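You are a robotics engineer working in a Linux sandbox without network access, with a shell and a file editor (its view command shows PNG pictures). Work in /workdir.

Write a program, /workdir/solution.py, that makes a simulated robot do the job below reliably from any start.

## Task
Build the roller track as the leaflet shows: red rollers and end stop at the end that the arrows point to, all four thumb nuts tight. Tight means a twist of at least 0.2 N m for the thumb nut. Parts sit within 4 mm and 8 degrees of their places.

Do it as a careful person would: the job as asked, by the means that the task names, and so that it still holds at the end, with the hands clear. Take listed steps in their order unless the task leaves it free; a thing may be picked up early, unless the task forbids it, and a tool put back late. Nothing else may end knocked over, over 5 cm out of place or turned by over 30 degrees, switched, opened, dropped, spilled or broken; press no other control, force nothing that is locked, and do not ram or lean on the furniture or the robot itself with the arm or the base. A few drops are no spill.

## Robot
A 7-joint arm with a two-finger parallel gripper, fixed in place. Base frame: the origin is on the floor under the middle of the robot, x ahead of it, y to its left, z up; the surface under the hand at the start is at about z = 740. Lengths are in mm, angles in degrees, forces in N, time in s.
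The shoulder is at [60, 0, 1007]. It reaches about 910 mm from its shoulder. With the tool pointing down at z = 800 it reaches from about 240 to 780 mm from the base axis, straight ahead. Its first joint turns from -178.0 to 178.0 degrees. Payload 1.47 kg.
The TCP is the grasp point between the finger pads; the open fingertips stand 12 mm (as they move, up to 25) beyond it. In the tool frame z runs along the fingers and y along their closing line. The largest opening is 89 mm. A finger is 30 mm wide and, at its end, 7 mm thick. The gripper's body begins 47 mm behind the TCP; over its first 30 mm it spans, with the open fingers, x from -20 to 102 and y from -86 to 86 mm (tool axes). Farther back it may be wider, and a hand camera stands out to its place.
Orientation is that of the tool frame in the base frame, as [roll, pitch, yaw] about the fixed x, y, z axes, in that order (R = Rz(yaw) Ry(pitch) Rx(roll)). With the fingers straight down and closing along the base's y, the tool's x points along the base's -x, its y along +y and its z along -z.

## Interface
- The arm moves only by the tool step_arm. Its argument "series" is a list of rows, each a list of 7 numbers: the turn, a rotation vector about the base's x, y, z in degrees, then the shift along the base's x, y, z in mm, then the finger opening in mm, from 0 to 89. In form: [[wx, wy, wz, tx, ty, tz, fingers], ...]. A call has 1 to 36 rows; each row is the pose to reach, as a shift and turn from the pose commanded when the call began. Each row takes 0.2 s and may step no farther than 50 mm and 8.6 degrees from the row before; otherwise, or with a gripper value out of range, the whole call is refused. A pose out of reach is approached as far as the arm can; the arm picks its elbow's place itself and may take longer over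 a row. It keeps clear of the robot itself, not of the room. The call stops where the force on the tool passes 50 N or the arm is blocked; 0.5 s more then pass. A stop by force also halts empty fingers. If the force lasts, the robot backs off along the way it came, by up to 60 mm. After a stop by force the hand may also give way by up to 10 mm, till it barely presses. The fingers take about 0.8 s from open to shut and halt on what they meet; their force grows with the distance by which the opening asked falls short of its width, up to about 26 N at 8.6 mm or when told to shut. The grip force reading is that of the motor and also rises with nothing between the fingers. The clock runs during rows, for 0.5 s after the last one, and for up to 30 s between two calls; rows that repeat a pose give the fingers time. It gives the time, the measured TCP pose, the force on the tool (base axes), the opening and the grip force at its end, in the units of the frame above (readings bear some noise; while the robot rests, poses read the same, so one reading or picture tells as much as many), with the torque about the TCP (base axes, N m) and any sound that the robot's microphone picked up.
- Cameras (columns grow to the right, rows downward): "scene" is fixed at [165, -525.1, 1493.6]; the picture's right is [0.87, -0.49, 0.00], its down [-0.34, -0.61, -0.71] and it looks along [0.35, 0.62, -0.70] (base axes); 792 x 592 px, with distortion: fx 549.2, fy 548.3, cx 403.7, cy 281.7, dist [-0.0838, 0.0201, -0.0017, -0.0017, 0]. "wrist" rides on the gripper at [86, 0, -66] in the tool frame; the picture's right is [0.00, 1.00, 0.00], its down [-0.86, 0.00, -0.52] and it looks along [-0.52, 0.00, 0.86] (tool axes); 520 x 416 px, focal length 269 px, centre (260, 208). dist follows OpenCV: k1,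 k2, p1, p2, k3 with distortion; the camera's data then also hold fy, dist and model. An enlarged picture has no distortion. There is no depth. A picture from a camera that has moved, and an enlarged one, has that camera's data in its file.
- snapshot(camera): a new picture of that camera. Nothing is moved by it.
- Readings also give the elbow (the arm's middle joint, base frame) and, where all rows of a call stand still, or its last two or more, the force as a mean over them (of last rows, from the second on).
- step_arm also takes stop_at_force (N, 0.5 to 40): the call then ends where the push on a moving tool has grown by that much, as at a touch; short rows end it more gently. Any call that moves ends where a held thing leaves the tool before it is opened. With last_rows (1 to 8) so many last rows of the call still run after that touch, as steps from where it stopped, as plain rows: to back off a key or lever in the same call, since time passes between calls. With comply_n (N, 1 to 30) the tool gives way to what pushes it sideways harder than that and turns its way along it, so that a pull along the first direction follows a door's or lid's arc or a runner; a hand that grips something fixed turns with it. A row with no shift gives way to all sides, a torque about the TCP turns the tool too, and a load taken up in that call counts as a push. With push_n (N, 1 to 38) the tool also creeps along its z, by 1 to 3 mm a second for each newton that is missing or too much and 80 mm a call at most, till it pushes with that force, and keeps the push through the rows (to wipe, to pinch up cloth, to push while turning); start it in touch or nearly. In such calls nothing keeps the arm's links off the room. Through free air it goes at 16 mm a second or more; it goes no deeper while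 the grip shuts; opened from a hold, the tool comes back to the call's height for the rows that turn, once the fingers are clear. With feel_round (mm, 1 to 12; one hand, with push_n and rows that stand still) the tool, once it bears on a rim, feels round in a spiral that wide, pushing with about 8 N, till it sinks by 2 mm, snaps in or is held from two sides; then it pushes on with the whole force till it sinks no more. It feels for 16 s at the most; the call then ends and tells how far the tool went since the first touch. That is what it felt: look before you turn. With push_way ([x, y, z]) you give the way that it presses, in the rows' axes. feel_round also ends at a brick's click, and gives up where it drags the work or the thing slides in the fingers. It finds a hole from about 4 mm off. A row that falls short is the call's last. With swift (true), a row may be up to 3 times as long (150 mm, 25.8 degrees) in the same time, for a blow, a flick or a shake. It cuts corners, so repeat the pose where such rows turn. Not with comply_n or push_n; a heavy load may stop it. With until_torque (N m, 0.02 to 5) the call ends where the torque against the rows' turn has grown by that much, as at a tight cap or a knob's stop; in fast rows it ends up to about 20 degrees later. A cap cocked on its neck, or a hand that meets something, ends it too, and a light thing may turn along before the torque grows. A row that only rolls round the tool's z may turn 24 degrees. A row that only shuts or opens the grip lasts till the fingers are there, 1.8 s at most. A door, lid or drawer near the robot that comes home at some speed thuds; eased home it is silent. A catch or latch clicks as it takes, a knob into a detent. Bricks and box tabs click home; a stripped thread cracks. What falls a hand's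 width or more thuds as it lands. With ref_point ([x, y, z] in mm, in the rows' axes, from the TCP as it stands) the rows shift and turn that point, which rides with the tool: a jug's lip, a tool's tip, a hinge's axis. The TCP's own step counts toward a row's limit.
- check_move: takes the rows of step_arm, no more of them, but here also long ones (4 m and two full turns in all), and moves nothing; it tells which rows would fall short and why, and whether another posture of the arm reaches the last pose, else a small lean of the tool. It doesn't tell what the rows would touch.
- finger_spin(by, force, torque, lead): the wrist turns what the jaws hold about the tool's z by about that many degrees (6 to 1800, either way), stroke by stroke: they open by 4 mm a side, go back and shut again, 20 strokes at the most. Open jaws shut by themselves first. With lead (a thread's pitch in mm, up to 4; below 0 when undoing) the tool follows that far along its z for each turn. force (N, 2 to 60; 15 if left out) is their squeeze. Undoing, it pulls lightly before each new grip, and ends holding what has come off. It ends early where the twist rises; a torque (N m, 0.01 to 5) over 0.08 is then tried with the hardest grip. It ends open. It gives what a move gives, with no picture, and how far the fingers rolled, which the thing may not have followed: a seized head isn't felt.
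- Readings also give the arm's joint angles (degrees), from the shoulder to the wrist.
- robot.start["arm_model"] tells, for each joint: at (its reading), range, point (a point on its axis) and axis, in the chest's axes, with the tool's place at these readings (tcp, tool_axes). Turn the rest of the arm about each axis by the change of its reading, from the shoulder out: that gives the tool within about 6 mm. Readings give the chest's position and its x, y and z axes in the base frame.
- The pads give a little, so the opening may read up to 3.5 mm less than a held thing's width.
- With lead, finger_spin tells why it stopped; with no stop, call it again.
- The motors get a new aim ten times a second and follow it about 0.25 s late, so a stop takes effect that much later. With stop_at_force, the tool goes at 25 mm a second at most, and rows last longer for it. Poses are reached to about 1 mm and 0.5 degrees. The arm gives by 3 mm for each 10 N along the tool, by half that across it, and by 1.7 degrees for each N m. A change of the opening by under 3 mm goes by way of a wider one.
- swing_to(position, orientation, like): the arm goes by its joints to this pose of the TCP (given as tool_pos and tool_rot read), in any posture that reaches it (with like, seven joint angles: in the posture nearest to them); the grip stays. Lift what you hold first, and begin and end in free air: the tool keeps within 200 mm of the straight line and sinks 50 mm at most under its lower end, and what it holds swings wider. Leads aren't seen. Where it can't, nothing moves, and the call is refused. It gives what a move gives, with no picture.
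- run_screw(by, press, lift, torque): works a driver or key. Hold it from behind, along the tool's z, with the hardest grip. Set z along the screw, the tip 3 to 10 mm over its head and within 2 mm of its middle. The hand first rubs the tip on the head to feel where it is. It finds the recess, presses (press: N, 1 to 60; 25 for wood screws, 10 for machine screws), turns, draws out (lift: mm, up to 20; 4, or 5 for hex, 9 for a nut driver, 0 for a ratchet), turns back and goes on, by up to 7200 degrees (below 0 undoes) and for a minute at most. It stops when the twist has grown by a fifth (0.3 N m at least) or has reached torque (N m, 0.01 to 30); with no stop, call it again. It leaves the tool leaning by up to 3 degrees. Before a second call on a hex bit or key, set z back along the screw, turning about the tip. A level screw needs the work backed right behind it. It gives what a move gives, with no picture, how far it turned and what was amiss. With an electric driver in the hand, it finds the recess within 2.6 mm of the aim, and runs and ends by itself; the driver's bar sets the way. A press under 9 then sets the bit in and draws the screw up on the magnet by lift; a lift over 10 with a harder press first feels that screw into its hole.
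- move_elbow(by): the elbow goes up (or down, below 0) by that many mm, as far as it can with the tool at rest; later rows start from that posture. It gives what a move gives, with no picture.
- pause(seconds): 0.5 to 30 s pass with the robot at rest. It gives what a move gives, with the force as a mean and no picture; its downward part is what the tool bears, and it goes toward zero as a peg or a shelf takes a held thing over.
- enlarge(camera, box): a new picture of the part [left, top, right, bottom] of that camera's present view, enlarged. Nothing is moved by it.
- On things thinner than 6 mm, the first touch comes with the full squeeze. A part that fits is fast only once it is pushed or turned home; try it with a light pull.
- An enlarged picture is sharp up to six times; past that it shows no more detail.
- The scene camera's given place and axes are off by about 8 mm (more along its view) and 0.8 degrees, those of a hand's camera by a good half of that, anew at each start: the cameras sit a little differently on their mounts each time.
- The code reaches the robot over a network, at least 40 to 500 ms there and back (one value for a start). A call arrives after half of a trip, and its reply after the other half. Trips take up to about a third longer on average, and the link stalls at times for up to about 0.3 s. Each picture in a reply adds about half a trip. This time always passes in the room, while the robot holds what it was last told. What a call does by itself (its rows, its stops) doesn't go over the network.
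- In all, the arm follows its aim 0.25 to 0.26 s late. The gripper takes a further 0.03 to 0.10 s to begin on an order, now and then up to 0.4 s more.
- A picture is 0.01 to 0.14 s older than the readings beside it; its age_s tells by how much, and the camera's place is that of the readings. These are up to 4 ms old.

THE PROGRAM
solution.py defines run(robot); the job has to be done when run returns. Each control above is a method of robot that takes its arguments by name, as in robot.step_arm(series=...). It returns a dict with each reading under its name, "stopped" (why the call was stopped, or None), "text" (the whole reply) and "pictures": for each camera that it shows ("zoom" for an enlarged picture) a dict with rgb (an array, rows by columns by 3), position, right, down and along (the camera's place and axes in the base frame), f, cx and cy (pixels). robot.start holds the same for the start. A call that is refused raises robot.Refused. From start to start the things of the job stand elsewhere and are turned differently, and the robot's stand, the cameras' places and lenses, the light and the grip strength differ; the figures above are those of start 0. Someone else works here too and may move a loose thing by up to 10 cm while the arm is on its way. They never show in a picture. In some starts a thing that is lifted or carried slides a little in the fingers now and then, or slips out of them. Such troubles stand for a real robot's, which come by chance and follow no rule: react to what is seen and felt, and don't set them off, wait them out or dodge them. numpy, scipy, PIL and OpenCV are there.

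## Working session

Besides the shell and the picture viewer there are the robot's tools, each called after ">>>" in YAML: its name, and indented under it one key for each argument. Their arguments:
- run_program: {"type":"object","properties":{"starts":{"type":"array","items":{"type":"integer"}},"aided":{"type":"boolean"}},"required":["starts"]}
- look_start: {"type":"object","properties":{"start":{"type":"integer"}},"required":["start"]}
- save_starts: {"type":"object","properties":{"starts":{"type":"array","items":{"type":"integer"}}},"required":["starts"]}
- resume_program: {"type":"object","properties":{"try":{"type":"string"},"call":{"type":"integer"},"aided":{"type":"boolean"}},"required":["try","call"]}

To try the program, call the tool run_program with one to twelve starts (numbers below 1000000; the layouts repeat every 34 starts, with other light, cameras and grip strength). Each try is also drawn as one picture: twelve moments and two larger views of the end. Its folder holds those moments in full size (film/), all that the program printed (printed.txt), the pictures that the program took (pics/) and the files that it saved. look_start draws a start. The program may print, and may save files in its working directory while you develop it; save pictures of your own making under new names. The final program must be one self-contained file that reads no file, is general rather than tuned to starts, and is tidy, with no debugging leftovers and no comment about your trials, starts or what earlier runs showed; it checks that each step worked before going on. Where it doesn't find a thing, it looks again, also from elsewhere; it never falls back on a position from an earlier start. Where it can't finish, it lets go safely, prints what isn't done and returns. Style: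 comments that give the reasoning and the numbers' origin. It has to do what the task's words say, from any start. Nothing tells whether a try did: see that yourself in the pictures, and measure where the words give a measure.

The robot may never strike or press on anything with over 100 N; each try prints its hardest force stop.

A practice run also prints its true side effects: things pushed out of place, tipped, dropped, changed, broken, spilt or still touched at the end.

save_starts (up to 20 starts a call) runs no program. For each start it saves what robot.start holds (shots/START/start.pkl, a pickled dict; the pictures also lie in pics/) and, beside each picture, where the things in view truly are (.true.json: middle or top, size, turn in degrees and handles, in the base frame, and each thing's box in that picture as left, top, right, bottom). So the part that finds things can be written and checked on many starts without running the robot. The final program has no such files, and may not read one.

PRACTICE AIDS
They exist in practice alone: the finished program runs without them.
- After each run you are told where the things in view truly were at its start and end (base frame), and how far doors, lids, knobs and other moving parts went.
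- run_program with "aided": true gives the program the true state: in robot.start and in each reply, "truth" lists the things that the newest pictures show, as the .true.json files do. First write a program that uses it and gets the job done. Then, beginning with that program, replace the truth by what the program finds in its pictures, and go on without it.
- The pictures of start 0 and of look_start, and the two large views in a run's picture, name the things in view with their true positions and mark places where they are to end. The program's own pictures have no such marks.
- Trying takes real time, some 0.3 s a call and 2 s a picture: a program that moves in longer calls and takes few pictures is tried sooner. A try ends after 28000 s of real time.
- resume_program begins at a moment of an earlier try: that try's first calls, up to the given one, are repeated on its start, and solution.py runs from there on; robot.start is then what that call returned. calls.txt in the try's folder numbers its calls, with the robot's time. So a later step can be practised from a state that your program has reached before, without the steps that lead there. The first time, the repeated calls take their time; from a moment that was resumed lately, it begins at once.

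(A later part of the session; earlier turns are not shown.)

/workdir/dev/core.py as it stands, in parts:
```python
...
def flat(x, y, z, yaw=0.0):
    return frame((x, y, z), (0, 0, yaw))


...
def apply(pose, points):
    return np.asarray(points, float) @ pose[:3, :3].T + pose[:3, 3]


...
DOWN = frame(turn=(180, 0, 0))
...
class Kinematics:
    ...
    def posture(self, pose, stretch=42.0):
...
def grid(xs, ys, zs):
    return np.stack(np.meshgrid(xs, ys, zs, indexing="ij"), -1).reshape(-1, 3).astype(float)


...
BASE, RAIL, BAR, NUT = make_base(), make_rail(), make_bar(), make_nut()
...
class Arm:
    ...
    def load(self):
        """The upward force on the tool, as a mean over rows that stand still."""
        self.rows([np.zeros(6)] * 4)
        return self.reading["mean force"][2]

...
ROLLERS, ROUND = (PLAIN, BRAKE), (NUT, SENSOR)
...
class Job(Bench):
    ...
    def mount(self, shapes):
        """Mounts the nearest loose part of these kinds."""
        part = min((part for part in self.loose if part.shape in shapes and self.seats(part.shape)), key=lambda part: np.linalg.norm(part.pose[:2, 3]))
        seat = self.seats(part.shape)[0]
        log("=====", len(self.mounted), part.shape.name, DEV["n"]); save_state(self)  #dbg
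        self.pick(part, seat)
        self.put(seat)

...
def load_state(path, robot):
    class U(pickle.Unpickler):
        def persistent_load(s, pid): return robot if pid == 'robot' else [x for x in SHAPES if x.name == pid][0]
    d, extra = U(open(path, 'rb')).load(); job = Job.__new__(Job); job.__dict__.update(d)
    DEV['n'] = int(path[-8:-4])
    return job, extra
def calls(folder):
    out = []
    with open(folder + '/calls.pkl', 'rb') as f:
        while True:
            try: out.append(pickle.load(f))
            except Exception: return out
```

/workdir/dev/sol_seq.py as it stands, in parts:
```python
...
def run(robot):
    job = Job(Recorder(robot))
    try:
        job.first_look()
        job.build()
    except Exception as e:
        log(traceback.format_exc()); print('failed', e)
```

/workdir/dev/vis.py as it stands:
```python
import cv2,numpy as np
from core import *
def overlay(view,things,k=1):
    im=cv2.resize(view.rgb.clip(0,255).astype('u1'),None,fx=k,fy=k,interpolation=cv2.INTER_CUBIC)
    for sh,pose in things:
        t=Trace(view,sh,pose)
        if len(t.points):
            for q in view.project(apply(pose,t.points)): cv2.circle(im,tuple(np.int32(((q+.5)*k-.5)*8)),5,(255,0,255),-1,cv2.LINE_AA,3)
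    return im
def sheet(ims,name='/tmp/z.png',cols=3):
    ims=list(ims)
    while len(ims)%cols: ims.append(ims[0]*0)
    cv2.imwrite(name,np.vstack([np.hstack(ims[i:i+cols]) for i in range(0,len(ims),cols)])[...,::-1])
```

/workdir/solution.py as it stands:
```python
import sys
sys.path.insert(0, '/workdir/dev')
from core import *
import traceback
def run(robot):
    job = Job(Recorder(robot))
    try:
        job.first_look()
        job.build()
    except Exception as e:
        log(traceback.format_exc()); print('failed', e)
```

View /workdir/runs/011_start3/film.png

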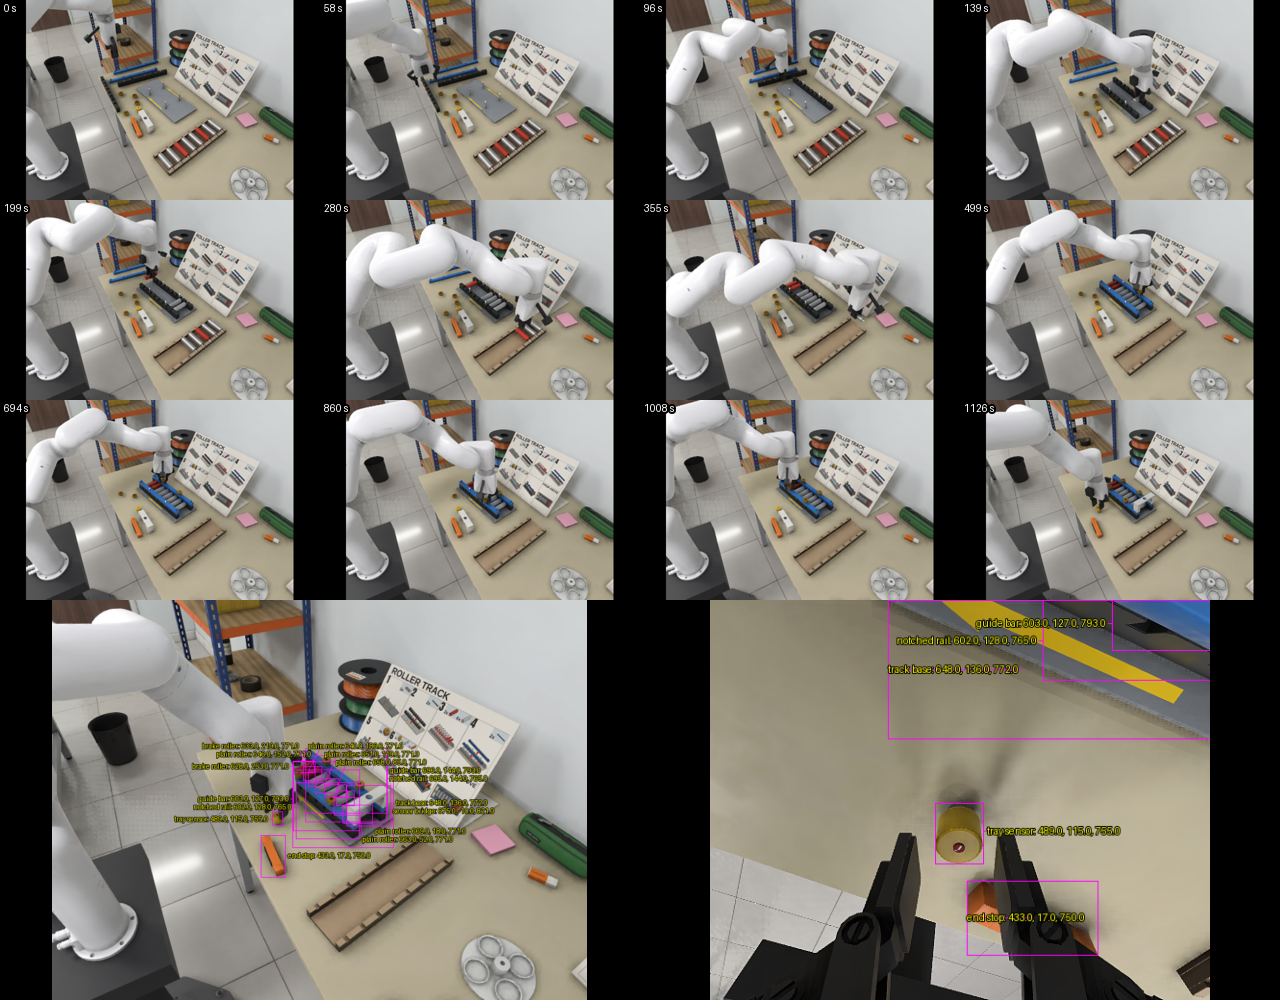

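```bash
cd /workdir && for s in 0 3; do python3 - $s <<'E'
import glob,os,sys,re
d='runs/011_start'+sys.argv[1]
T={int(l.split()[0]):float(l.split()[1]) for l in open(d+'/calls.txt') if l[0].isdigit()}
fs=sorted(glob.glob(d+'/state_*'));import time
print(time.ctime(os.path.getmtime(fs[0])),time.ctime(os.path.getmtime(fs[-1])))
print([(int(b[-8:-4]),round(os.path.getmtime(b)-os.path.getmtime(a)),round(T[int(b[-8:-4])]-T[int(a[-8:-4])])) for a,b in zip(fs,fs[1:])])
E
done; ls -la --time-style=full-iso runs/011_start*/film.png runs/011_start*/solution.py; grep -A12 "===== 17" runs/011_start3/dev.log | cut -c1-200; sed -n '/===== 12/,/===== 13/p' runs/011_start3/dev.log | cut -c1-150 | tail -75 | awk '{print $1,$2,$5,$9,$11}' | paste - - - - -; nproc; top -bn1 | head -12
```

```text
Mon Dec 21 17:55:05 2026 Mon Dec 21 18:01:59 2026
[(38, 34, 35), (56, 31, 22), (74, 35, 26), (92, 38, 23), (118, 53, 30), (136, 33, 22), (154, 38, 23), (172, 35, 23), (190, 36, 22), (208, 40, 22), (227, 41, 24)]
Mon Dec 21 17:55:13 2026 Mon Dec 21 18:39:18 2026
[(38, 41, 45), (56, 40, 34), (74, 43, 31), (92, 42, 30), (110, 38, 30), (128, 43, 33), (146, 46, 31), (164, 43, 33), (182, 52, 32), (200, 50, 32), (218, 71, 31), (236, 75, 34), (306, 484, 153), (376, 528, 150), (446, 393, 150), (534, 583, 194), (551, 70, 36)]
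-rw-r--r-- 1 agent agent 1427240 1970-01-01 00:00:00.000000000 +0000 runs/011_start0/film.png
-rw-r--r-- 1 agent agent     266 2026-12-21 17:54:18.578801488 +0000 runs/011_start0/solution.py
-rw-r--r-- 1 agent agent  837273 1970-01-01 00:00:00.000000000 +0000 runs/011_start1/film.png
-rw-r--r-- 1 agent agent     266 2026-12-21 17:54:16.826241512 +0000 runs/011_start1/solution.py
-rw-r--r-- 1 agent agent  857754 1970-01-01 00:00:00.000000000 +0000 runs/011_start12/film.png
-rw-r--r-- 1 agent agent     266 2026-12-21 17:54:17.217028481 +0000 runs/011_start12/solution.py
-rw-r--r-- 1 agent agent 1404050 1970-01-01 00:00:00.000000000 +0000 runs/011_start3/film.png
-rw-r--r-- 1 agent agent     266 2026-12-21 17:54:17.962695960 +0000 runs/011_start3/solution.py
===== 17 tray sensor 551
grasp 0.02 36 [-0.    0.   39.08] [-0. -0. 30.]
travel 80 0 [487.95 115.68 844.63] 30.00
   #552 swing  t 1122.20 [487.5, 115.8, 844.9] [179.8, -0.1, 29.9] F [0.2, 0.0, -0.6] g 33.30 0.10
check tray sensor 0.78 0.83 1.00 moved [ 0.64 -0.43  0.  ] [ 0. -0. -0.] err [ -0.4   0.2  -0.2 -33. ]
grasp 0.00 36 [-0.    0.   39.08] [-0. -0. 30.]
   #554 step_ [0.0, -0.0, -0.0, 0.6, -0.4, -44.1, 36.0] t 1125.30 [488.5, 115.6, 801.0] [179.9, 0.0, 29.9] F [-0.3, -0.1, 0.0] g 36.20 0.00
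check tray sensor 0.79 0.44 1.00 moved [ 0.43 -0.14  0.  ] [-0.  0.  0.] err [  0.    0.1  -0.2 -33. ]
Traceback (most recent call last):
  File "solution.py", line 9, in run
    job.build()
    ~~~~~~~~~^^
  File "/workdir/dev/core.py", line 1193, in build
grasp 0.00 0. -0. -75.]	#239 step_ 0.0, 38.0] 442.10	check thumb 1.00 -0.12 [-0.	#241 step_ 0.0, 38.0] 444.90	#242 step_ 0.0, 0.0] 446.60
#243 step_ 0.0, 0.0] 448.10	travel 80 76.97  	#244 step_ 0.0, 0.0] 450.30	#245 swing [705.9, -0.1, F	measure (0.87 slid [-0.01 -0.
#247 step_ 0.1, 0.0] 459.20	measure (0.87 slid [-0. -0.	#249 step_ 0.0, 0.0] 461.90	#250 step_ 0.0, 0.0] 464.00	lower 7.08 -0.5] [-0.3 -7.08]
#251 step_ 0.0, 0.0] 465.50	#252 step_ -170.0, 0.0] 470.90	#253 step_ -0.0, 0.0] 472.20	#254 step_ 0.0, 0.0] 474.10	#255 step_ -0.0, 0.0] 475.60
thread 170   	#256 step_ 0.0, 34.0] 477.10	#257 step_ -0.0, 34.0] 478.40	#258 step_ 170.2, 34.0] 481.10	#259 step_ 0.0, 0.0] 482.70
#260 step_ -280.0, 0.0] 486.40	#261 step_ 0.0, 34.0] 487.80	#262 step_ 0.0, 34.0] 489.10	#263 step_ 280.0, 34.0] 493.50	#264 step_ 0.0, 0.0] 495.20
#265 step_ -280.0, 0.0] 498.90	#266 step_ 0.0, 34.0] 500.30	#267 step_ 0.0, 34.0] 501.50	#268 step_ 280.0, 34.0] 505.00	#269 step_ 0.0, 0.0] 506.70
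#270 step_ -280.0, 0.0] 510.40	#271 step_ 0.0, 34.0] 512.20	#272 step_ 0.0, 34.0] 513.60	#273 step_ 280.0, 34.0] 517.20	#274 step_ 0.0, 0.0] 518.60
#275 step_ -280.0, 0.0] 522.10	#276 step_ 0.0, 34.0] 523.80	#277 step_ 0.0, 34.0] 525.00	#278 step_ 280.0, 34.0] 528.40	#279 step_ 0.0, 0.0] 530.10
#280 step_ -280.0, 0.0] 533.60	#281 step_ 0.0, 34.0] 535.10	#282 step_ 0.0, 34.0] 536.30	#283 step_ 280.0, 34.0] 539.80	#284 step_ 0.0, 0.0] 541.40
#285 step_ -280.0, 0.0] 545.00	#286 step_ 0.0, 34.0] 546.70	#287 step_ 0.0, 34.0] 547.90	#288 step_ 280.0, 34.0] 551.80	#289 step_ 0.0, 0.0] 553.40
#290 step_ -280.0, 0.0] 556.90	#291 step_ 0.0, 34.0] 558.40	#292 step_ -0.0, 34.0] 559.70	#293 step_ 280.0, 34.0] 563.10	#294 step_ 0.0, 0.0] 564.60
#295 step_ -280.0, 0.0] 566.60	run down 142.19  	#296 step_ 0.0, 34.0] 568.00	#297 step_ 0.0, 34.0] 569.20	#298 step_ 48.2, 34.0] 571.00
#299 step_ 0.0, 0.0] 572.60	#300 step_ -90.0, 0.0] 577.40	#301 step_ 0.0, 34.0] 578.80	#302 step_ 0.0, 0.0] 580.50	#303 step_ -45.0, 0.0] 584.50
twist 0.27   	#304 step_ 0.0, 34.0] 586.00	#305 step_ 0.0, 34.0] 587.60	seated (0.80 [ [ -0.	===== 13 306  
2
top - 18:41:42 up  2:11,  0 users,  load average: 0.16, 0.08, 0.02
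Tasks: 72 total, 1 running, 71 sleep, 0 d-sleep, 0 stopped, 0 zombie
%Cpu(s):  0.0 us,  0.0 sy,  0.0 ni,100.0 id,  0.0 wa,  0.0 hi,  0.0 si,  0.0 st 
MiB Mem :   3987.2 total,   3779.4 free,    255.2 used,    153.3 buff/cache     
MiB Swap:      0.0 total,      0.0 free,      0.0 used.   3732.1 avail Mem 

  PID USER      PR  NI    VIRT    RES    SHR S  %CPU  %MEM     TIME+ COMMAND
 2471 agent     20   0    8484   5584   3328 R   4.9   0.1   0:00.01 top
    1 root      10 -10   62024  11080   9164 S   0.0   0.3   0:14.40 process_a+
    2 root      20   0       0      0      0 S   0.0   0.0   0:00.00 kthreadd
    3 root      20   0       0      0      0 S   0.0   0.0   0:00.00 pool_work+
    4 root       0 -20       0      0      0 I   0.0   0.0   0:00.00 kworker/R+
```

```bash
cd /workdir
cat > /tmp/t12.py <<'E'
import sys; sys.path[:0]=['/workdir/dev']
from vis import *
import json,glob
for s in range(20):
    st=pickle.load(open(f'shots/{s}/start.pkl','rb'));K=Kinematics(st)
    T=json.load(open(glob.glob(f'shots/{s}/pics/*scene*.true.json')[0]))['things']
    b=[t for t in T if t['name']=='track base'][0];B=flat(*b['centre'][:2],740,b['yaw'])
    o=[]
    for name,pts,z in (('stud',grid([-68,68],[-47,47],[0]),840),('rail',grid([0],[-47,47],[0]),845),('sens',grid([-148],[0],[0]),892),('stop',grid([148],[0],[0]),840)):
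        p=apply(B,pts);r=np.linalg.norm(p[:,:2]-(60,0),axis=1);q=p[r.argmax()]
        j=K.posture(flat(q[0],q[1],z,-60)@DOWN,16)
        o.append('%s r%.0f J4 %s'%(name,r.max(),None if j is None else round(j[3])))
    print(s,b['centre'][:2],b['yaw'],o)
for z in (770,825,845,890):
    print(z,[(r,(lambda j:None if j is None else round(j[3]))(K.posture(flat(60+r,0,z,-60)@DOWN,16))) for r in range(700,731,5)])
E
python3 /tmp/t12.py; cat > /tmp/t13.py <<'E'
import sys; sys.path[:0]=['/workdir/dev']
from vis import *
import cProfile,pstats
d='runs/011_start3';C=calls(d)
class Replay:
    Refused=Exception
    def __init__(s,i): s.i=i
    def __getattr__(s,n):
        def f(**k):
            s.i+=1; assert C[s.i][0]==n,(s.i,C[s.i][0],n); return C[s.i][2]
        return f
import core
core.log=lambda *a:None; core.save_state=lambda *a:None
def go():
    for n,sh in ((128,ROLLERS),(218,(BAR,)),(376,(NUT,))):
        job,_=load_state(d+'/state_%04d.pkl'%n,Replay(n)); t=time.process_time(); job.mount(sh); print(time.process_time()-t)
cProfile.run('go()','/tmp/prof'); pstats.Stats('/tmp/prof').sort_stats('cumtime').print_stats(28)
E
python3 /tmp/t13.py | cut -c1-130 | grep -v '^$'
```

```text
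0 [612.0, 96.0] -87.0 ['stud r618 J4 88', 'rail r607 J4 91', 'sens r596 J4 92', 'stop r562 J4 104']
1 [708.0, -7.0] -97.0 ['stud r705 J4 47', 'rail r695 J4 54', 'sens r681 J4 58', 'stop r648 J4 77']
2 [676.0, 18.0] -89.0 ['stud r667 J4 69', 'rail r663 J4 71', 'sens r635 J4 78', 'stop r632 J4 83']
3 [649.0, 136.0] 100.0 ['stud r658 J4 73', 'rail r651 J4 76', 'sens r615 J4 86', 'stop r630 J4 84']
4 [674.0, -41.0] -87.0 ['stud r673 J4 67', 'rail r662 J4 71', 'sens r616 J4 85', 'stop r650 J4 77']
5 [611.0, -66.0] -88.0 ['stud r615 J4 89', 'rail r601 J4 93', 'sens r552 J4 104', 'stop r596 J4 95']
6 [602.0, -65.0] -95.0 ['stud r599 J4 94', 'rail r593 J4 96', 'sens r561 J4 102', 'stop r570 J4 102']
7 [573.0, -24.0] -92.0 ['stud r565 J4 104', 'rail r561 J4 105', 'sens r533 J4 109', 'stop r536 J4 111']
8 [610.0, 106.0] -83.0 ['stud r615 J4 89', 'rail r607 J4 91', 'sens r589 J4 94', 'stop r570 J4 102']
9 [522.0, -113.0] -91.0 ['stud r539 J4 110', 'rail r522 J4 115', 'sens r466 J4 125', 'stop r528 J4 113']
10 [650.0, -50.0] -90.0 ['stud r648 J4 77', 'rail r639 J4 80', 'sens r598 J4 91', 'stop r622 J4 87']
11 [714.0, -42.0] -94.0 ['stud r706 J4 47', 'rail r702 J4 49', 'sens r673 J4 62', 'stop r671 J4 68']
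12 [731.0, 16.0] -99.0 ['stud r732 J4 None', 'rail r717 J4 32', 'sens r713 J4 None', 'stop r661 J4 72']
13 [678.0, 50.0] -87.0 ['stud r672 J4 67', 'rail r667 J4 69', 'sens r642 J4 76', 'stop r633 J4 83']
14 [589.0, -87.0] -89.0 ['stud r597 J4 94', 'rail r582 J4 99', 'sens r530 J4 110', 'stop r581 J4 99']
15 [653.0, -28.0] 89.0 ['stud r646 J4 78', 'rail r641 J4 80', 'sens r616 J4 85', 'stop r608 J4 91']
16 [600.0, -79.0] -91.0 ['stud r604 J4 92', 'rail r592 J4 96', 'sens r547 J4 105', 'stop r583 J4 99']
17 [618.0, -31.0] -90.0 ['stud r613 J4 90', 'rail r606 J4 92', 'sens r570 J4 99', 'stop r586 J4 98']
18 [614.0, 33.0] -87.0 ['stud r606 J4 92', 'rail r602 J4 93', 'sens r575 J4 98', 'stop r573 J4 101']
19 [548.0, 51.0] -89.0 ['stud r547 J4 108', 'rail r537 J4 111', 'sens r525 J4 111', 'stop r500 J4 120']
770 [(700, 55), (705, 51), (710, 47), (715, 43), (720, 37), (725, None), (730, None)]
825 [(700, 52), (705, 49), (710, 45), (715, 39), (720, 31), (725, None), (730, None)]
845 [(700, 51), (705, 47), (710, 42), (715, 36), (720, None), (725, None), (730, None)]
890 [(700, 44), (705, 39), (710, 31), (715, None), (720, None), (725, None), (730, None)]
1.8959352000000003
2.187084165
3.3960645980000006
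Mon Dec 21 18:42:54 2026    /tmp/prof
         2373923 function calls (2373704 primitive calls) in 7.473 seconds
   Ordered by: cumulative time
   List reduced from 346 to 28 due to restriction <28>
   ncalls  tottime  percall  cumtime  percall filename:lineno(function)
        1    0.000    0.000    7.473    7.473 {built-in method builtins.exec}
        1    0.000    0.000    7.473    7.473 <string>:1(<module>)
        1    0.000    0.000    7.473    7.473 /tmp/t13.py:14(go)
        3    0.001    0.000    7.470    2.490 /workdir/dev/core.py:1180(mount)
        3    0.000    0.000    4.937    1.646 /workdir/dev/core.py:1140(put)
       24    0.051    0.002    3.455    0.144 /workdir/dev/core.py:546(refine)
        3    0.004    0.001    3.403    1.134 /workdir/dev/core.py:1057(offer)
        9    0.000    0.000    3.088    0.343 /workdir/dev/core.py:914(fit_track)
      120    0.020    0.000    3.042    0.025 /workdir/dev/core.py:518(traces_of)
      492    0.023    0.000    3.021    0.006 /workdir/dev/core.py:485(__init__)
        6    0.001    0.000    2.761    0.460 /workdir/dev/core.py:1043(measure)
      507    0.244    0.000    2.675    0.005 /workdir/dev/core.py:430(shows)
        3    0.004    0.001    2.455    0.818 /workdir/dev/core.py:1021(pick)
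       42    0.000    0.000    1.231    0.029 {built-in method builtins.sum}
       27    0.025    0.001    1.230    0.046 /workdir/dev/core.py:511(agreement)
        6    0.002    0.000    1.177    0.196 /workdir/dev/core.py:989(plan_grasp)
   118920    1.174    0.000    1.174    0.000 {method 'reduce' of 'numpy.ufunc' objects}
        6    0.000    0.000    1.150    0.192 /workdir/dev/core.py:1010(check)
       27    0.235    0.009    1.146    0.042 /workdir/dev/core.py:454(grain)
     3158    0.619    0.000    1.140    0.000 /workdir/dev/core.py:167(hides)
      274    0.018    0.000    1.042    0.004 /workdir/dev/core.py:797(room)
     7549    0.144    0.000    0.963    0.000 /workdir/dev/core.py:198(clearance)
       15    0.001    0.000    0.944    0.063 /workdir/dev/core.py:582(judge)
      133    0.001    0.000    0.877    0.007 {built-in method builtins.all}
        9    0.003    0.000    0.796    0.088 /workdir/dev/core.py:975(seatings)
      297    0.091    0.000    0.720    0.002 /workdir/dev/core.py:79(posture)
     6548    0.044    0.000    0.706    0.000 /workdir/dev/core.py:212(grid)
    27263    0.042    0.000    0.694    0.000 /workdir/dev/core.py:22(inv)
```

```bash
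cd /workdir && ls -la . src dev runs && wc -l src/*.py
```

```text
.:
total 44
drwxr-xr-x  9 agent agent 4096 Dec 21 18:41 .
drwxr-xr-x 22 root  root  4096 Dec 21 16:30 ..
drwx------  3 agent agent 4096 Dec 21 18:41 .config
drwxr-xr-x  3 agent agent 4096 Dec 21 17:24 dev
drwxr-xr-x  2 agent agent 4096 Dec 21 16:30 pics
drwxr-xr-x 20 agent agent 4096 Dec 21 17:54 runs
drwxr-xr-x 22 agent agent 4096 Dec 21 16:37 shots
-rw-r--r--  1 agent agent  266 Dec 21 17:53 solution.py
drwxr-xr-x  3 agent agent 4096 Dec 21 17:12 src
drwxr-xr-x  3 agent agent 4096 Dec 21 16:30 start0

dev:
total 104
drwxr-xr-x 3 agent agent  4096 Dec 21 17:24 .
drwxr-xr-x 9 agent agent  4096 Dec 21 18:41 ..
drwxr-xr-x 2 agent agent  4096 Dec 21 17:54 __pycache__
-rw-r--r-- 1 agent agent  2242 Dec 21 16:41 basic.py
-rw-r--r-- 1 agent agent   199 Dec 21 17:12 build.py
-rw-r--r-- 1 agent agent 61400 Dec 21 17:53 core.py
-rw-r--r-- 1 agent agent  5988 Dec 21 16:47 dimfit.py
-rw-r--r-- 1 agent agent  3604 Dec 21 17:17 hooks.py
-rw-r--r-- 1 agent agent   632 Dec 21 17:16 sheet.py
-rw-r--r-- 1 agent agent   266 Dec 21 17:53 sol_seq.py
-rw-r--r-- 1 agent agent   610 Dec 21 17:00 vis.py

runs:
total 80
drwxr-xr-x 20 agent agent 4096 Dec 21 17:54 .
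drwxr-xr-x  9 agent agent 4096 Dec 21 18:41 ..
drwxr-xr-x  4 agent agent 4096 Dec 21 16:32 001_start0
drwxr-xr-x  4 agent agent 4096 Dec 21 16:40 003_start0
drwxr-xr-x  4 agent agent 4096 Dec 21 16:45 004_start0
drwxr-xr-x  4 agent agent 4096 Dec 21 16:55 005_start1
drwxr-xr-x  4 agent agent 4096 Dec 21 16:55 005_start12
drwxr-xr-x  4 agent agent 4096 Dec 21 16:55 005_start18
drwxr-xr-x  4 agent agent 4096 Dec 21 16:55 005_start3
drwxr-xr-x  4 agent agent 4096 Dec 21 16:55 005_start6
drwxr-xr-x  4 agent agent 4096 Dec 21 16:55 005_start9
drwxr-xr-x  5 agent agent 4096 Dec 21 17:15 006_start0
drwxr-xr-x  5 agent agent 4096 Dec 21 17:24 007_start0
drwxr-xr-x  5 agent agent 4096 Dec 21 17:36 008_start0
drwxr-xr-x  5 agent agent 4096 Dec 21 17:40 009_start0
drwxr-xr-x  5 agent agent 4096 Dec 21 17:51 010_start0
drwxr-xr-x  5 agent agent 4096 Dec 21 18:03 011_start0
drwxr-xr-x  5 agent agent 4096 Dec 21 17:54 011_start1
drwxr-xr-x  5 agent agent 4096 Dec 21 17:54 011_start12
drwxr-xr-x  5 agent agent 4096 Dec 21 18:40 011_start3

src:
total 80
drwxr-xr-x 3 agent agent  4096 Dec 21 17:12 .
drwxr-xr-x 9 agent agent  4096 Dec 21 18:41 ..
drwxr-xr-x 2 agent agent  4096 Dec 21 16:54 __pycache__
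-rw-r--r-- 1 agent agent  3731 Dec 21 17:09 p1_geom.py
-rw-r--r-- 1 agent agent 11937 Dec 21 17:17 p2_shapes.py
-rw-r--r-- 1 agent agent 16426 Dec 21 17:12 p3_vision.py
-rw-r--r-- 1 agent agent  3374 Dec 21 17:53 p4_arm.py
-rw-r--r-- 1 agent agent  9061 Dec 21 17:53 p5_bench.py
-rw-r--r-- 1 agent agent 13255 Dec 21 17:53 p6_job.py
  102 src/p1_geom.py
  264 src/p2_shapes.py
  318 src/p3_vision.py
   76 src/p4_arm.py
  169 src/p5_bench.py
  255 src/p6_job.py
 1184 total
```

```bash
cd /workdir && cat src/p1_geom.py src/p2_shapes.py
```

```text
import functools
import itertools

import cv2
import numpy as np
from scipy.optimize import least_squares
from scipy.spatial.transform import Rotation


def frame(at=(0, 0, 0), turn=(0, 0, 0)):
    """A 4 x 4 pose from a place and a rotation vector in degrees."""
    pose = np.eye(4)
    pose[:3, :3] = Rotation.from_rotvec(np.array(turn, float), degrees=True).as_matrix()
    pose[:3, 3] = at
    return pose


def flat(x, y, z, yaw=0.0):
    return frame((x, y, z), (0, 0, yaw))


def inv(pose):
    return np.linalg.inv(pose)


def apply(pose, points):
    return np.asarray(points, float) @ pose[:3, :3].T + pose[:3, 3]


def turn_of(pose):
    return Rotation.from_matrix(pose[:3, :3]).as_rotvec(degrees=True)


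def yaw_of(pose):
    return np.degrees(np.arctan2(pose[1, 0], pose[0, 0]))


def raised(pose, by):
    return flat(0, 0, by) @ pose


def gap(a, b):
    """Distance (mm) and angle (degrees) between two poses."""
    return np.linalg.norm(a[:3, 3] - b[:3, 3]), np.linalg.norm(turn_of(inv(a) @ b))


DOWN = frame(turn=(180, 0, 0))
MOUNT = frame((86.3, 0, -66.35), (0, -31.15, 0)) @ frame(turn=(0, 0, 90))


class Kinematics:
    def __init__(self, start):
        model = start["arm_model"]
        chest = np.eye(4)
        chest[:3, :3] = np.array(start["chest axes"]).T
        chest[:3, 3] = start["chest position"]
        self.at = np.array(model["at"])
        self.range = np.array(model["range"])
        self.points = apply(chest, model["point"])
        axes = np.array(model["axis"]) @ chest[:3, :3].T
        self.axes = axes / np.linalg.norm(axes, axis=1)[:, None]
        self.tool = np.eye(4)
        self.tool[:3, :3] = Rotation.from_matrix(chest[:3, :3] @ np.array(model["tool_axes"]).T).as_matrix()
        self.tool[:3, 3] = apply(chest, model["tcp"])
        self.shoulder = self.points[1]

    def forward(self, joints):
        turns = Rotation.from_rotvec(self.axes * (joints - self.at)[:, None], degrees=True).as_matrix()
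        R, t = np.eye(3), np.zeros(3)
        axes, points = np.empty((7, 3)), np.empty((7, 3))
        for i, (turn, point) in enumerate(zip(turns, self.points)):
            axes[i], points[i] = R @ self.axes[i], R @ point + t
            R = R @ turn
            t = points[i] - R @ point
        pose = np.eye(4)
        pose[:3, :3], pose[:3, 3] = R @ self.tool[:3, :3], R @ self.tool[:3, 3] + t
        return pose, axes, points

    def posture(self, pose, stretch=42.0):
        x, y = pose[:2, 3] - self.shoulder[:2]
        bearing = np.degrees(np.arctan2(y, x))
        joints = np.array([bearing, 15, 0, 95, 0, 70, (bearing - yaw_of(pose) + 180) % 360 - 180])
        used = [0, 1, 3, 4, 5, 6]
        for _ in range(40):
            now, axes, points = self.forward(joints)
            error = np.r_[pose[:3, 3] - now[:3, 3], 200 * np.radians(turn_of(pose @ inv(now)))]
            if np.abs(error).max() < 0.2:
                joints[6] = (joints[6] + 180) % 360 - 180
                inside = (joints > self.range[:, 0] + 12) & (joints < self.range[:, 1] - 12)
                return joints if inside.all() and joints[3] >= stretch else None
            J = np.c_[np.cross(axes, now[:3, 3] - points), 200 * axes].T[:, used]
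            step = np.degrees(np.linalg.solve(J.T @ J + 25 * np.eye(6), J.T @ error))
            joints[used] += step * min(1, 25 / np.abs(step).max())
            if joints[3] < stretch - 14:
                return None
        return None


def aimed(point, yaw, distance, slant):
    """Tool pose whose camera looks at a point, slant degrees off the vertical."""
    camera = flat(*point, yaw) @ frame(turn=(0, slant - 31.15, 0)) @ DOWN @ frame(turn=turn_of(MOUNT)) @ frame((0, 0, -distance))
    return camera @ inv(MOUNT)
class Shape:
    """A part as the camera and the planner need it, in the part's own frame.

    Edge samples (point, tangent, tube radius) are fitted to pictures. Blocks and rods hide
    edges and are obstacles. Core points lie inside the part and must show its colour.
    """

    def __init__(self, name, colour):
        self.name, self.colour = name, colour
        self.edges = np.zeros((0, 7))
        self.blocks, self.rods = [], []

    def line(self, a, b, radius=0.0, spacing=4.0):
        a, b = np.array(a, float), np.array(b, float)
        length = np.linalg.norm(b - a)
        count = max(2, round(length / spacing))
        rows = [[*(a + (b - a) * (i + 1) / (count + 1)), *(b - a) / length, radius] for i in range(count)]
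        self.edges = np.vstack([self.edges, rows])

    def outline(self, x0, x1, y0, y1, z, spacing=4.0):
        corners = [(x0, y0, z), (x1, y0, z), (x1, y1, z), (x0, y1, z)]
        for i in range(4):
            self.line(corners[i - 1], corners[i], spacing=spacing)

    def ring(self, centre, radius, axis=2, count=24):
        u, v = np.eye(3)[(axis + 1) % 3], np.eye(3)[(axis + 2) % 3]
        t = np.arange(count)[:, None] * 2 * np.pi / count
        points = np.array(centre) + radius * (np.cos(t) * u + np.sin(t) * v)
        self.edges = np.vstack([self.edges, np.c_[points, np.cos(t) * v - np.sin(t) * u, np.zeros(count)]])

    def rod(self, a, b, radius, spacing=3.0):
        self.rods.append((np.array(a, float), np.array(b, float), radius))
        for side in (-1, 1):
            self.line(a, b, side * radius, spacing)

    def block(self, low, high, top=True, bottom=True, uprights=True, spacing=4.0):
        self.blocks.append((np.array(low, float), np.array(high, float)))
        for z, wanted in ((high[2], top), (low[2], bottom)):
            if wanted:
                self.outline(low[0], high[0], low[1], high[1], z, spacing)
        if uprights:
            for x in (low[0], high[0]):
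                for y in (low[1], high[1]):
                    self.line((x, y, low[2]), (x, y, high[2]))

    def finish(self, core=()):
        self.core = np.array(core, float)
        hull = [box_edges(low, high) for low, high in self.blocks]
        for a, b, radius in self.rods:
            rim = np.roll(disc(radius, 0), np.abs(b - a).argmax() + 1, axis=1)
            hull += [rim + centre for centre in np.linspace(a, b, int(np.linalg.norm(b - a) / 12) + 2)]
        self.hull = np.vstack(hull)
        self.low, self.high = self.hull.min(0), self.hull.max(0)
        self.corners = grid(*zip(self.low, self.high))
        return self

    def contour(self, eye):
        """The edge points; a rod's two side lines depend on where it is seen from."""
        points, tangents, radii = self.edges[:, :3], self.edges[:, 3:6], self.edges[:, 6:]
        side = np.cross(tangents, points - eye)
        return points + radii * side / (np.linalg.norm(side, axis=1, keepdims=True) + 1e-9)

    def hides(self, points, eye, grow):
        """Which points lie behind this shape, grown by so many mm, as seen from the eye."""
        rays = eye - points
        hidden = np.zeros(len(points), bool)
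        with np.errstate(all="ignore"):
            for low, high in self.blocks:
                a, b = (low - grow - points) / rays, (high + grow - points) / rays
                hidden |= np.minimum(a, b).max(1).clip(0) < np.maximum(a, b).min(1).clip(max=1)
            for a, b, radius in self.rods:
                length = np.linalg.norm(b - a)
                axis = (b - a) / length
                start, speed = (points - a) @ axis, rays @ axis
                q, d = points - a - start[:, None] * axis, rays - speed[:, None] * axis
                dd, qd = (d * d).sum(1), (q * d).sum(1)
                root = np.sqrt(qd * qd - dd * ((q * q).sum(1) - (radius + grow) ** 2))
                t0, t1 = (-grow - start) / speed, (length + grow - start) / speed
                enter = np.maximum((-qd - root) / dd, np.minimum(t0, t1))
                leave = np.minimum((-qd + root) / dd, np.maximum(t0, t1))
                hidden |= enter.clip(0) < leave.clip(max=1)
        return hidden

    def distance(self, points):
        """Least distance of these points from the shape, below zero inside it."""
        beyond = [np.maximum(low - points, points - high) for low, high in self.blocks]
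        for a, b, radius in self.rods:
            out = np.abs(points - (a + b) / 2)
            along = out @ (a != b) - np.linalg.norm(b - a) / 2
            beyond.append(np.c_[along, np.linalg.norm(out * (a == b), axis=1) - radius])
        return min((np.linalg.norm(out.clip(0), axis=1) + out.max(1).clip(max=0)).min() for out in beyond)


def clearance(a, a_pose, b, b_pose, enough):
    """Distance between two shapes, but no more than enough."""
    least = enough
    for one, other, pose in ((a, b, inv(a_pose) @ b_pose), (b, a, inv(b_pose) @ a_pose)):
        corners = apply(pose, other.corners)
        if (corners.min(0) > one.high + enough).any() or (corners.max(0) < one.low - enough).any():
            return enough
        points = apply(pose, other.hull)
        points = points[((points > one.low - enough) & (points < one.high + enough)).all(1)]
        if len(points):
            least = min(least, one.distance(points))
    return least


def grid(xs, ys, zs):
    return np.stack(np.meshgrid(xs, ys, zs, indexing="ij"), -1).reshape(-1, 3).astype(float)


def box_edges(low, high, spacing=10.0):
    """Points along the twelve edges of a box."""
    ends = [(a, b) for a, b in zip(low, high)]
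    lines = [np.linspace(a, b, int((b - a) / spacing) + 2) for a, b in ends]
    return np.vstack([grid(*[lines[j] if j == i else ends[j] for j in range(3)]) for i in range(3)])


def disc(radius, z):
    t = np.radians(np.arange(0, 360, 20))
    return np.c_[radius * np.cos(t), radius * np.sin(t), np.full(len(t), z)]


STUD_X, STUD_Y, STUD_TOP = 68.0, 47.0, 65.0
PLATE_TOP, RAIL_TOP, BAR_TOP = 10.0, 40.0, 56.0
NOTCH_PITCH, AXLE_HEIGHT, PEG_X = 34.0, 31.0, 148.0


def make_base():
    shape = Shape("track base", "grey")
    shape.block((-169.2, -74.4, 0), (169.2, 74.4, PLATE_TOP), bottom=False, uprights=False, spacing=6)
    for y in (-65.5, 65.5):
        shape.line((-60, y - 3, PLATE_TOP), (-60, y + 3, PLATE_TOP))
        for side in (-1, 1):
            shape.line((-60, y + 3 * side, PLATE_TOP), (30, y + 3 * side, PLATE_TOP))
            shape.line((30, y + 7.5 * side, PLATE_TOP), (60.7, y, PLATE_TOP))
            shape.line((30, y + 7.5 * side, PLATE_TOP), (30, y + 3 * side, PLATE_TOP))
            stud = (side * STUD_X, np.sign(y) * STUD_Y)
            shape.rod((*stud, PLATE_TOP), (*stud, STUD_TOP - 1), 4)
            shape.ring((*stud, STUD_TOP), 2.9, count=10)
    return shape.finish(grid(np.arange(-160, 161, 10), np.arange(-55, 56, 11), [PLATE_TOP]))


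def make_rail():
    shape = Shape("notched rail", "black")
    shape.block((-159.8, -8.9, 0), (159.8, 8.9, 18), top=False, uprights=False, spacing=6)
    cuts = [-159.8] + [(i - 3.5) * NOTCH_PITCH + side * 5 for i in range(8) for side in (-1, 1)] + [159.8]
    for x0, x1 in zip(cuts[::2], cuts[1::2]):
        shape.block((x0, -8.9, 0), (x1, 8.9, 29.8), bottom=False, uprights=False)
    for side in (-1, 1):
        shape.ring((side * STUD_X, 0, 29.8), 4.8)
        for y in (-8.9, 8.9):
            shape.line((side * 159.8, y, 0), (side * 159.8, y, 30))
    return shape.finish(grid(np.arange(-155, 156, 5), [-4, 4], [14]))


def make_bar():
    shape = Shape("guide bar", "blue")
    shape.block((-159.8, -8.75, 0), (159.8, 8.75, 15.9), spacing=5)
    for side in (-1, 1):
        shape.ring((side * STUD_X, 0, 15.9), 4.6)
        shape.rod((side * PEG_X, 0, 16), (side * PEG_X, 0, 26), 3.9, 2)
    return shape.finish(grid(np.arange(-155, 156, 5), [-4, 4], [8]))


def make_roller(name, colour):
    shape = Shape(name, colour)
    shape.rod((-34.7, 0, 0), (34.7, 0, 0), 11)
    for side in (-1, 1):
        shape.ring((side * 34.7, 0, 0), 11, axis=0, count=32)
        shape.ring((side * 36, 0, 0), 9.7, axis=0, count=32)
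        shape.rod((side * 36, 0, 0), (side * 50.5, 0, 0), 3)
        shape.ring((side * 51, 0, 0), 2.6, axis=0, count=12)
    return shape.finish(grid(np.arange(-30, 31, 5), [-5, 0, 5], [0]))


def make_nut():
    shape = Shape("thumb nut", "brass")
    shape.rod((0, 0, 6), (0, 0, 15.9), 12.7, 2)
    shape.rod((0, 0, 0), (0, 0, 6), 8)
    shape.ring((0, 0, 15.9), 12.7, count=36)
    shape.ring((0, 0, 6), 12.7, count=36)
    shape.ring((0, 0, 15.9), 4.2, count=36)
    return shape.finish(disc(8.5, 13))


def make_sensor():
    shape = Shape("tray sensor", "yellow")
    shape.rod((0, 0, 10.3), (0, 0, 29.4), 11.9, 2)
    shape.rod((0, 0, 0), (0, 0, 10), 7.8)
    shape.ring((0, 0, 29.2), 11.7, count=36)
    shape.ring((0, 0, 10.5), 11.7, count=36)
    shape.ring((0, 0, 30), 2.7, count=16)
    return shape.finish(disc(7.5, 21))


def make_stop():
    shape = Shape("end stop", "orange")
    shape.block((-55.7, -9.8, 0), (55.7, 9.8, 19.7), spacing=3)
    shape.blocks.append((np.array([-28.0, -12, 3]), np.array([28.0, 12, 17])))
    return shape.finish(grid(np.arange(-50, 51, 5), [-5, 0, 5], [16]))


def make_bridge():
    shape = Shape("sensor bridge", "white")
    shape.block((-55.8, -13.8, 40), (55.8, 13.8, 49.7), bottom=False, spacing=3)
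    shape.ring((0, 0, 49.7), 8.6, count=32)
    for side in (-1, 1):
        shape.line((-38, side * 13.8, 40), (38, side * 13.8, 40))
        x0, x1 = sorted((side * 38.2, side * 55.8))
        shape.block((x0, -13.8, 0), (x1, 13.8, 40), top=False)
    core = grid(np.arange(-50, 51, 5), [-8, 0, 8], [48])
    return shape.finish(core[np.abs(core[:, 0]) > 12])


def make_leaflet():
    """An A3 sheet that leans back by 30 degrees; x runs along its foot, y away from the reader."""
    shape = Shape("leaflet", "paper")
    lean = np.tan(np.radians(30))
    shape.line((-210, 0, 0), (210, 0, 0), spacing=6)
    for x in (-210, 210):
        shape.line((x, 0, 0), (x, 120 * lean, 120))
    for z in range(0, 260, 20):
        shape.blocks.append((np.array([-210, z * lean + 3, z]), np.array([210, 190, z + 20.0])))
    return shape.finish([(x, z * lean, z) for x in range(-200, 201, 8) for z in (8, 14, 20, 26)])


def make_spools():
    """The stack of spools beside the leaflet's left edge, in the leaflet's frame, with room to spare."""
    shape = Shape("spools", "black")
    shape.block((-460, 30, 0), (-210, 280, 210))
    return shape.finish()


BASE, RAIL, BAR, NUT = make_base(), make_rail(), make_bar(), make_nut()
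PLAIN, BRAKE = make_roller("plain roller", "steel"), make_roller("red roller", "red")
SENSOR, STOP, BRIDGE = make_sensor(), make_stop(), make_bridge()
LEAFLET, SPOOLS = make_leaflet(), make_spools()


def fingertip(opening):
    """How far the fingertips stand beyond the TCP; they swing on links."""
    return np.interp(opening, (0, 20, 30, 40, 60, 75, 89), (24.5, 25.2, 24.9, 24.0, 21.2, 17.5, 12.3))


def hand_boxes(opening):
    """Finger, its rib and its links, for each side, in the tool frame."""
    inner, tip = opening / 2, fingertip(opening)
    one = np.array([[(-15, inner, tip - 42), (15, inner + 7, tip)],
                    [(-10, inner + 7, tip - 42), (10, inner + 13, tip - 19)],
                    [(-18, inner - 1, tip - 60), (18, inner + 22, tip - 40)],
                    [(-20, inner - 3, -80), (20, inner + 45, tip - 60)]])
    return np.vstack([one, np.sort(one * (1, -1, 1), axis=1)])


@functools.lru_cache(maxsize=None)
def hand(opening):
    """Fingers, body, camera and wrist, in the tool frame."""
    shape = Shape("hand", "black")
    shape.blocks = list(hand_boxes(opening))
    for low, high in (((-22, -60, -80), (102, 60, -47)), ((60, -24, -115), (122, 24, -47)),
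                      ((-65, -60, -260), (60, 60, -80))):
        shape.block(low, high, top=False, bottom=False, uprights=False)
    return shape.finish()
```

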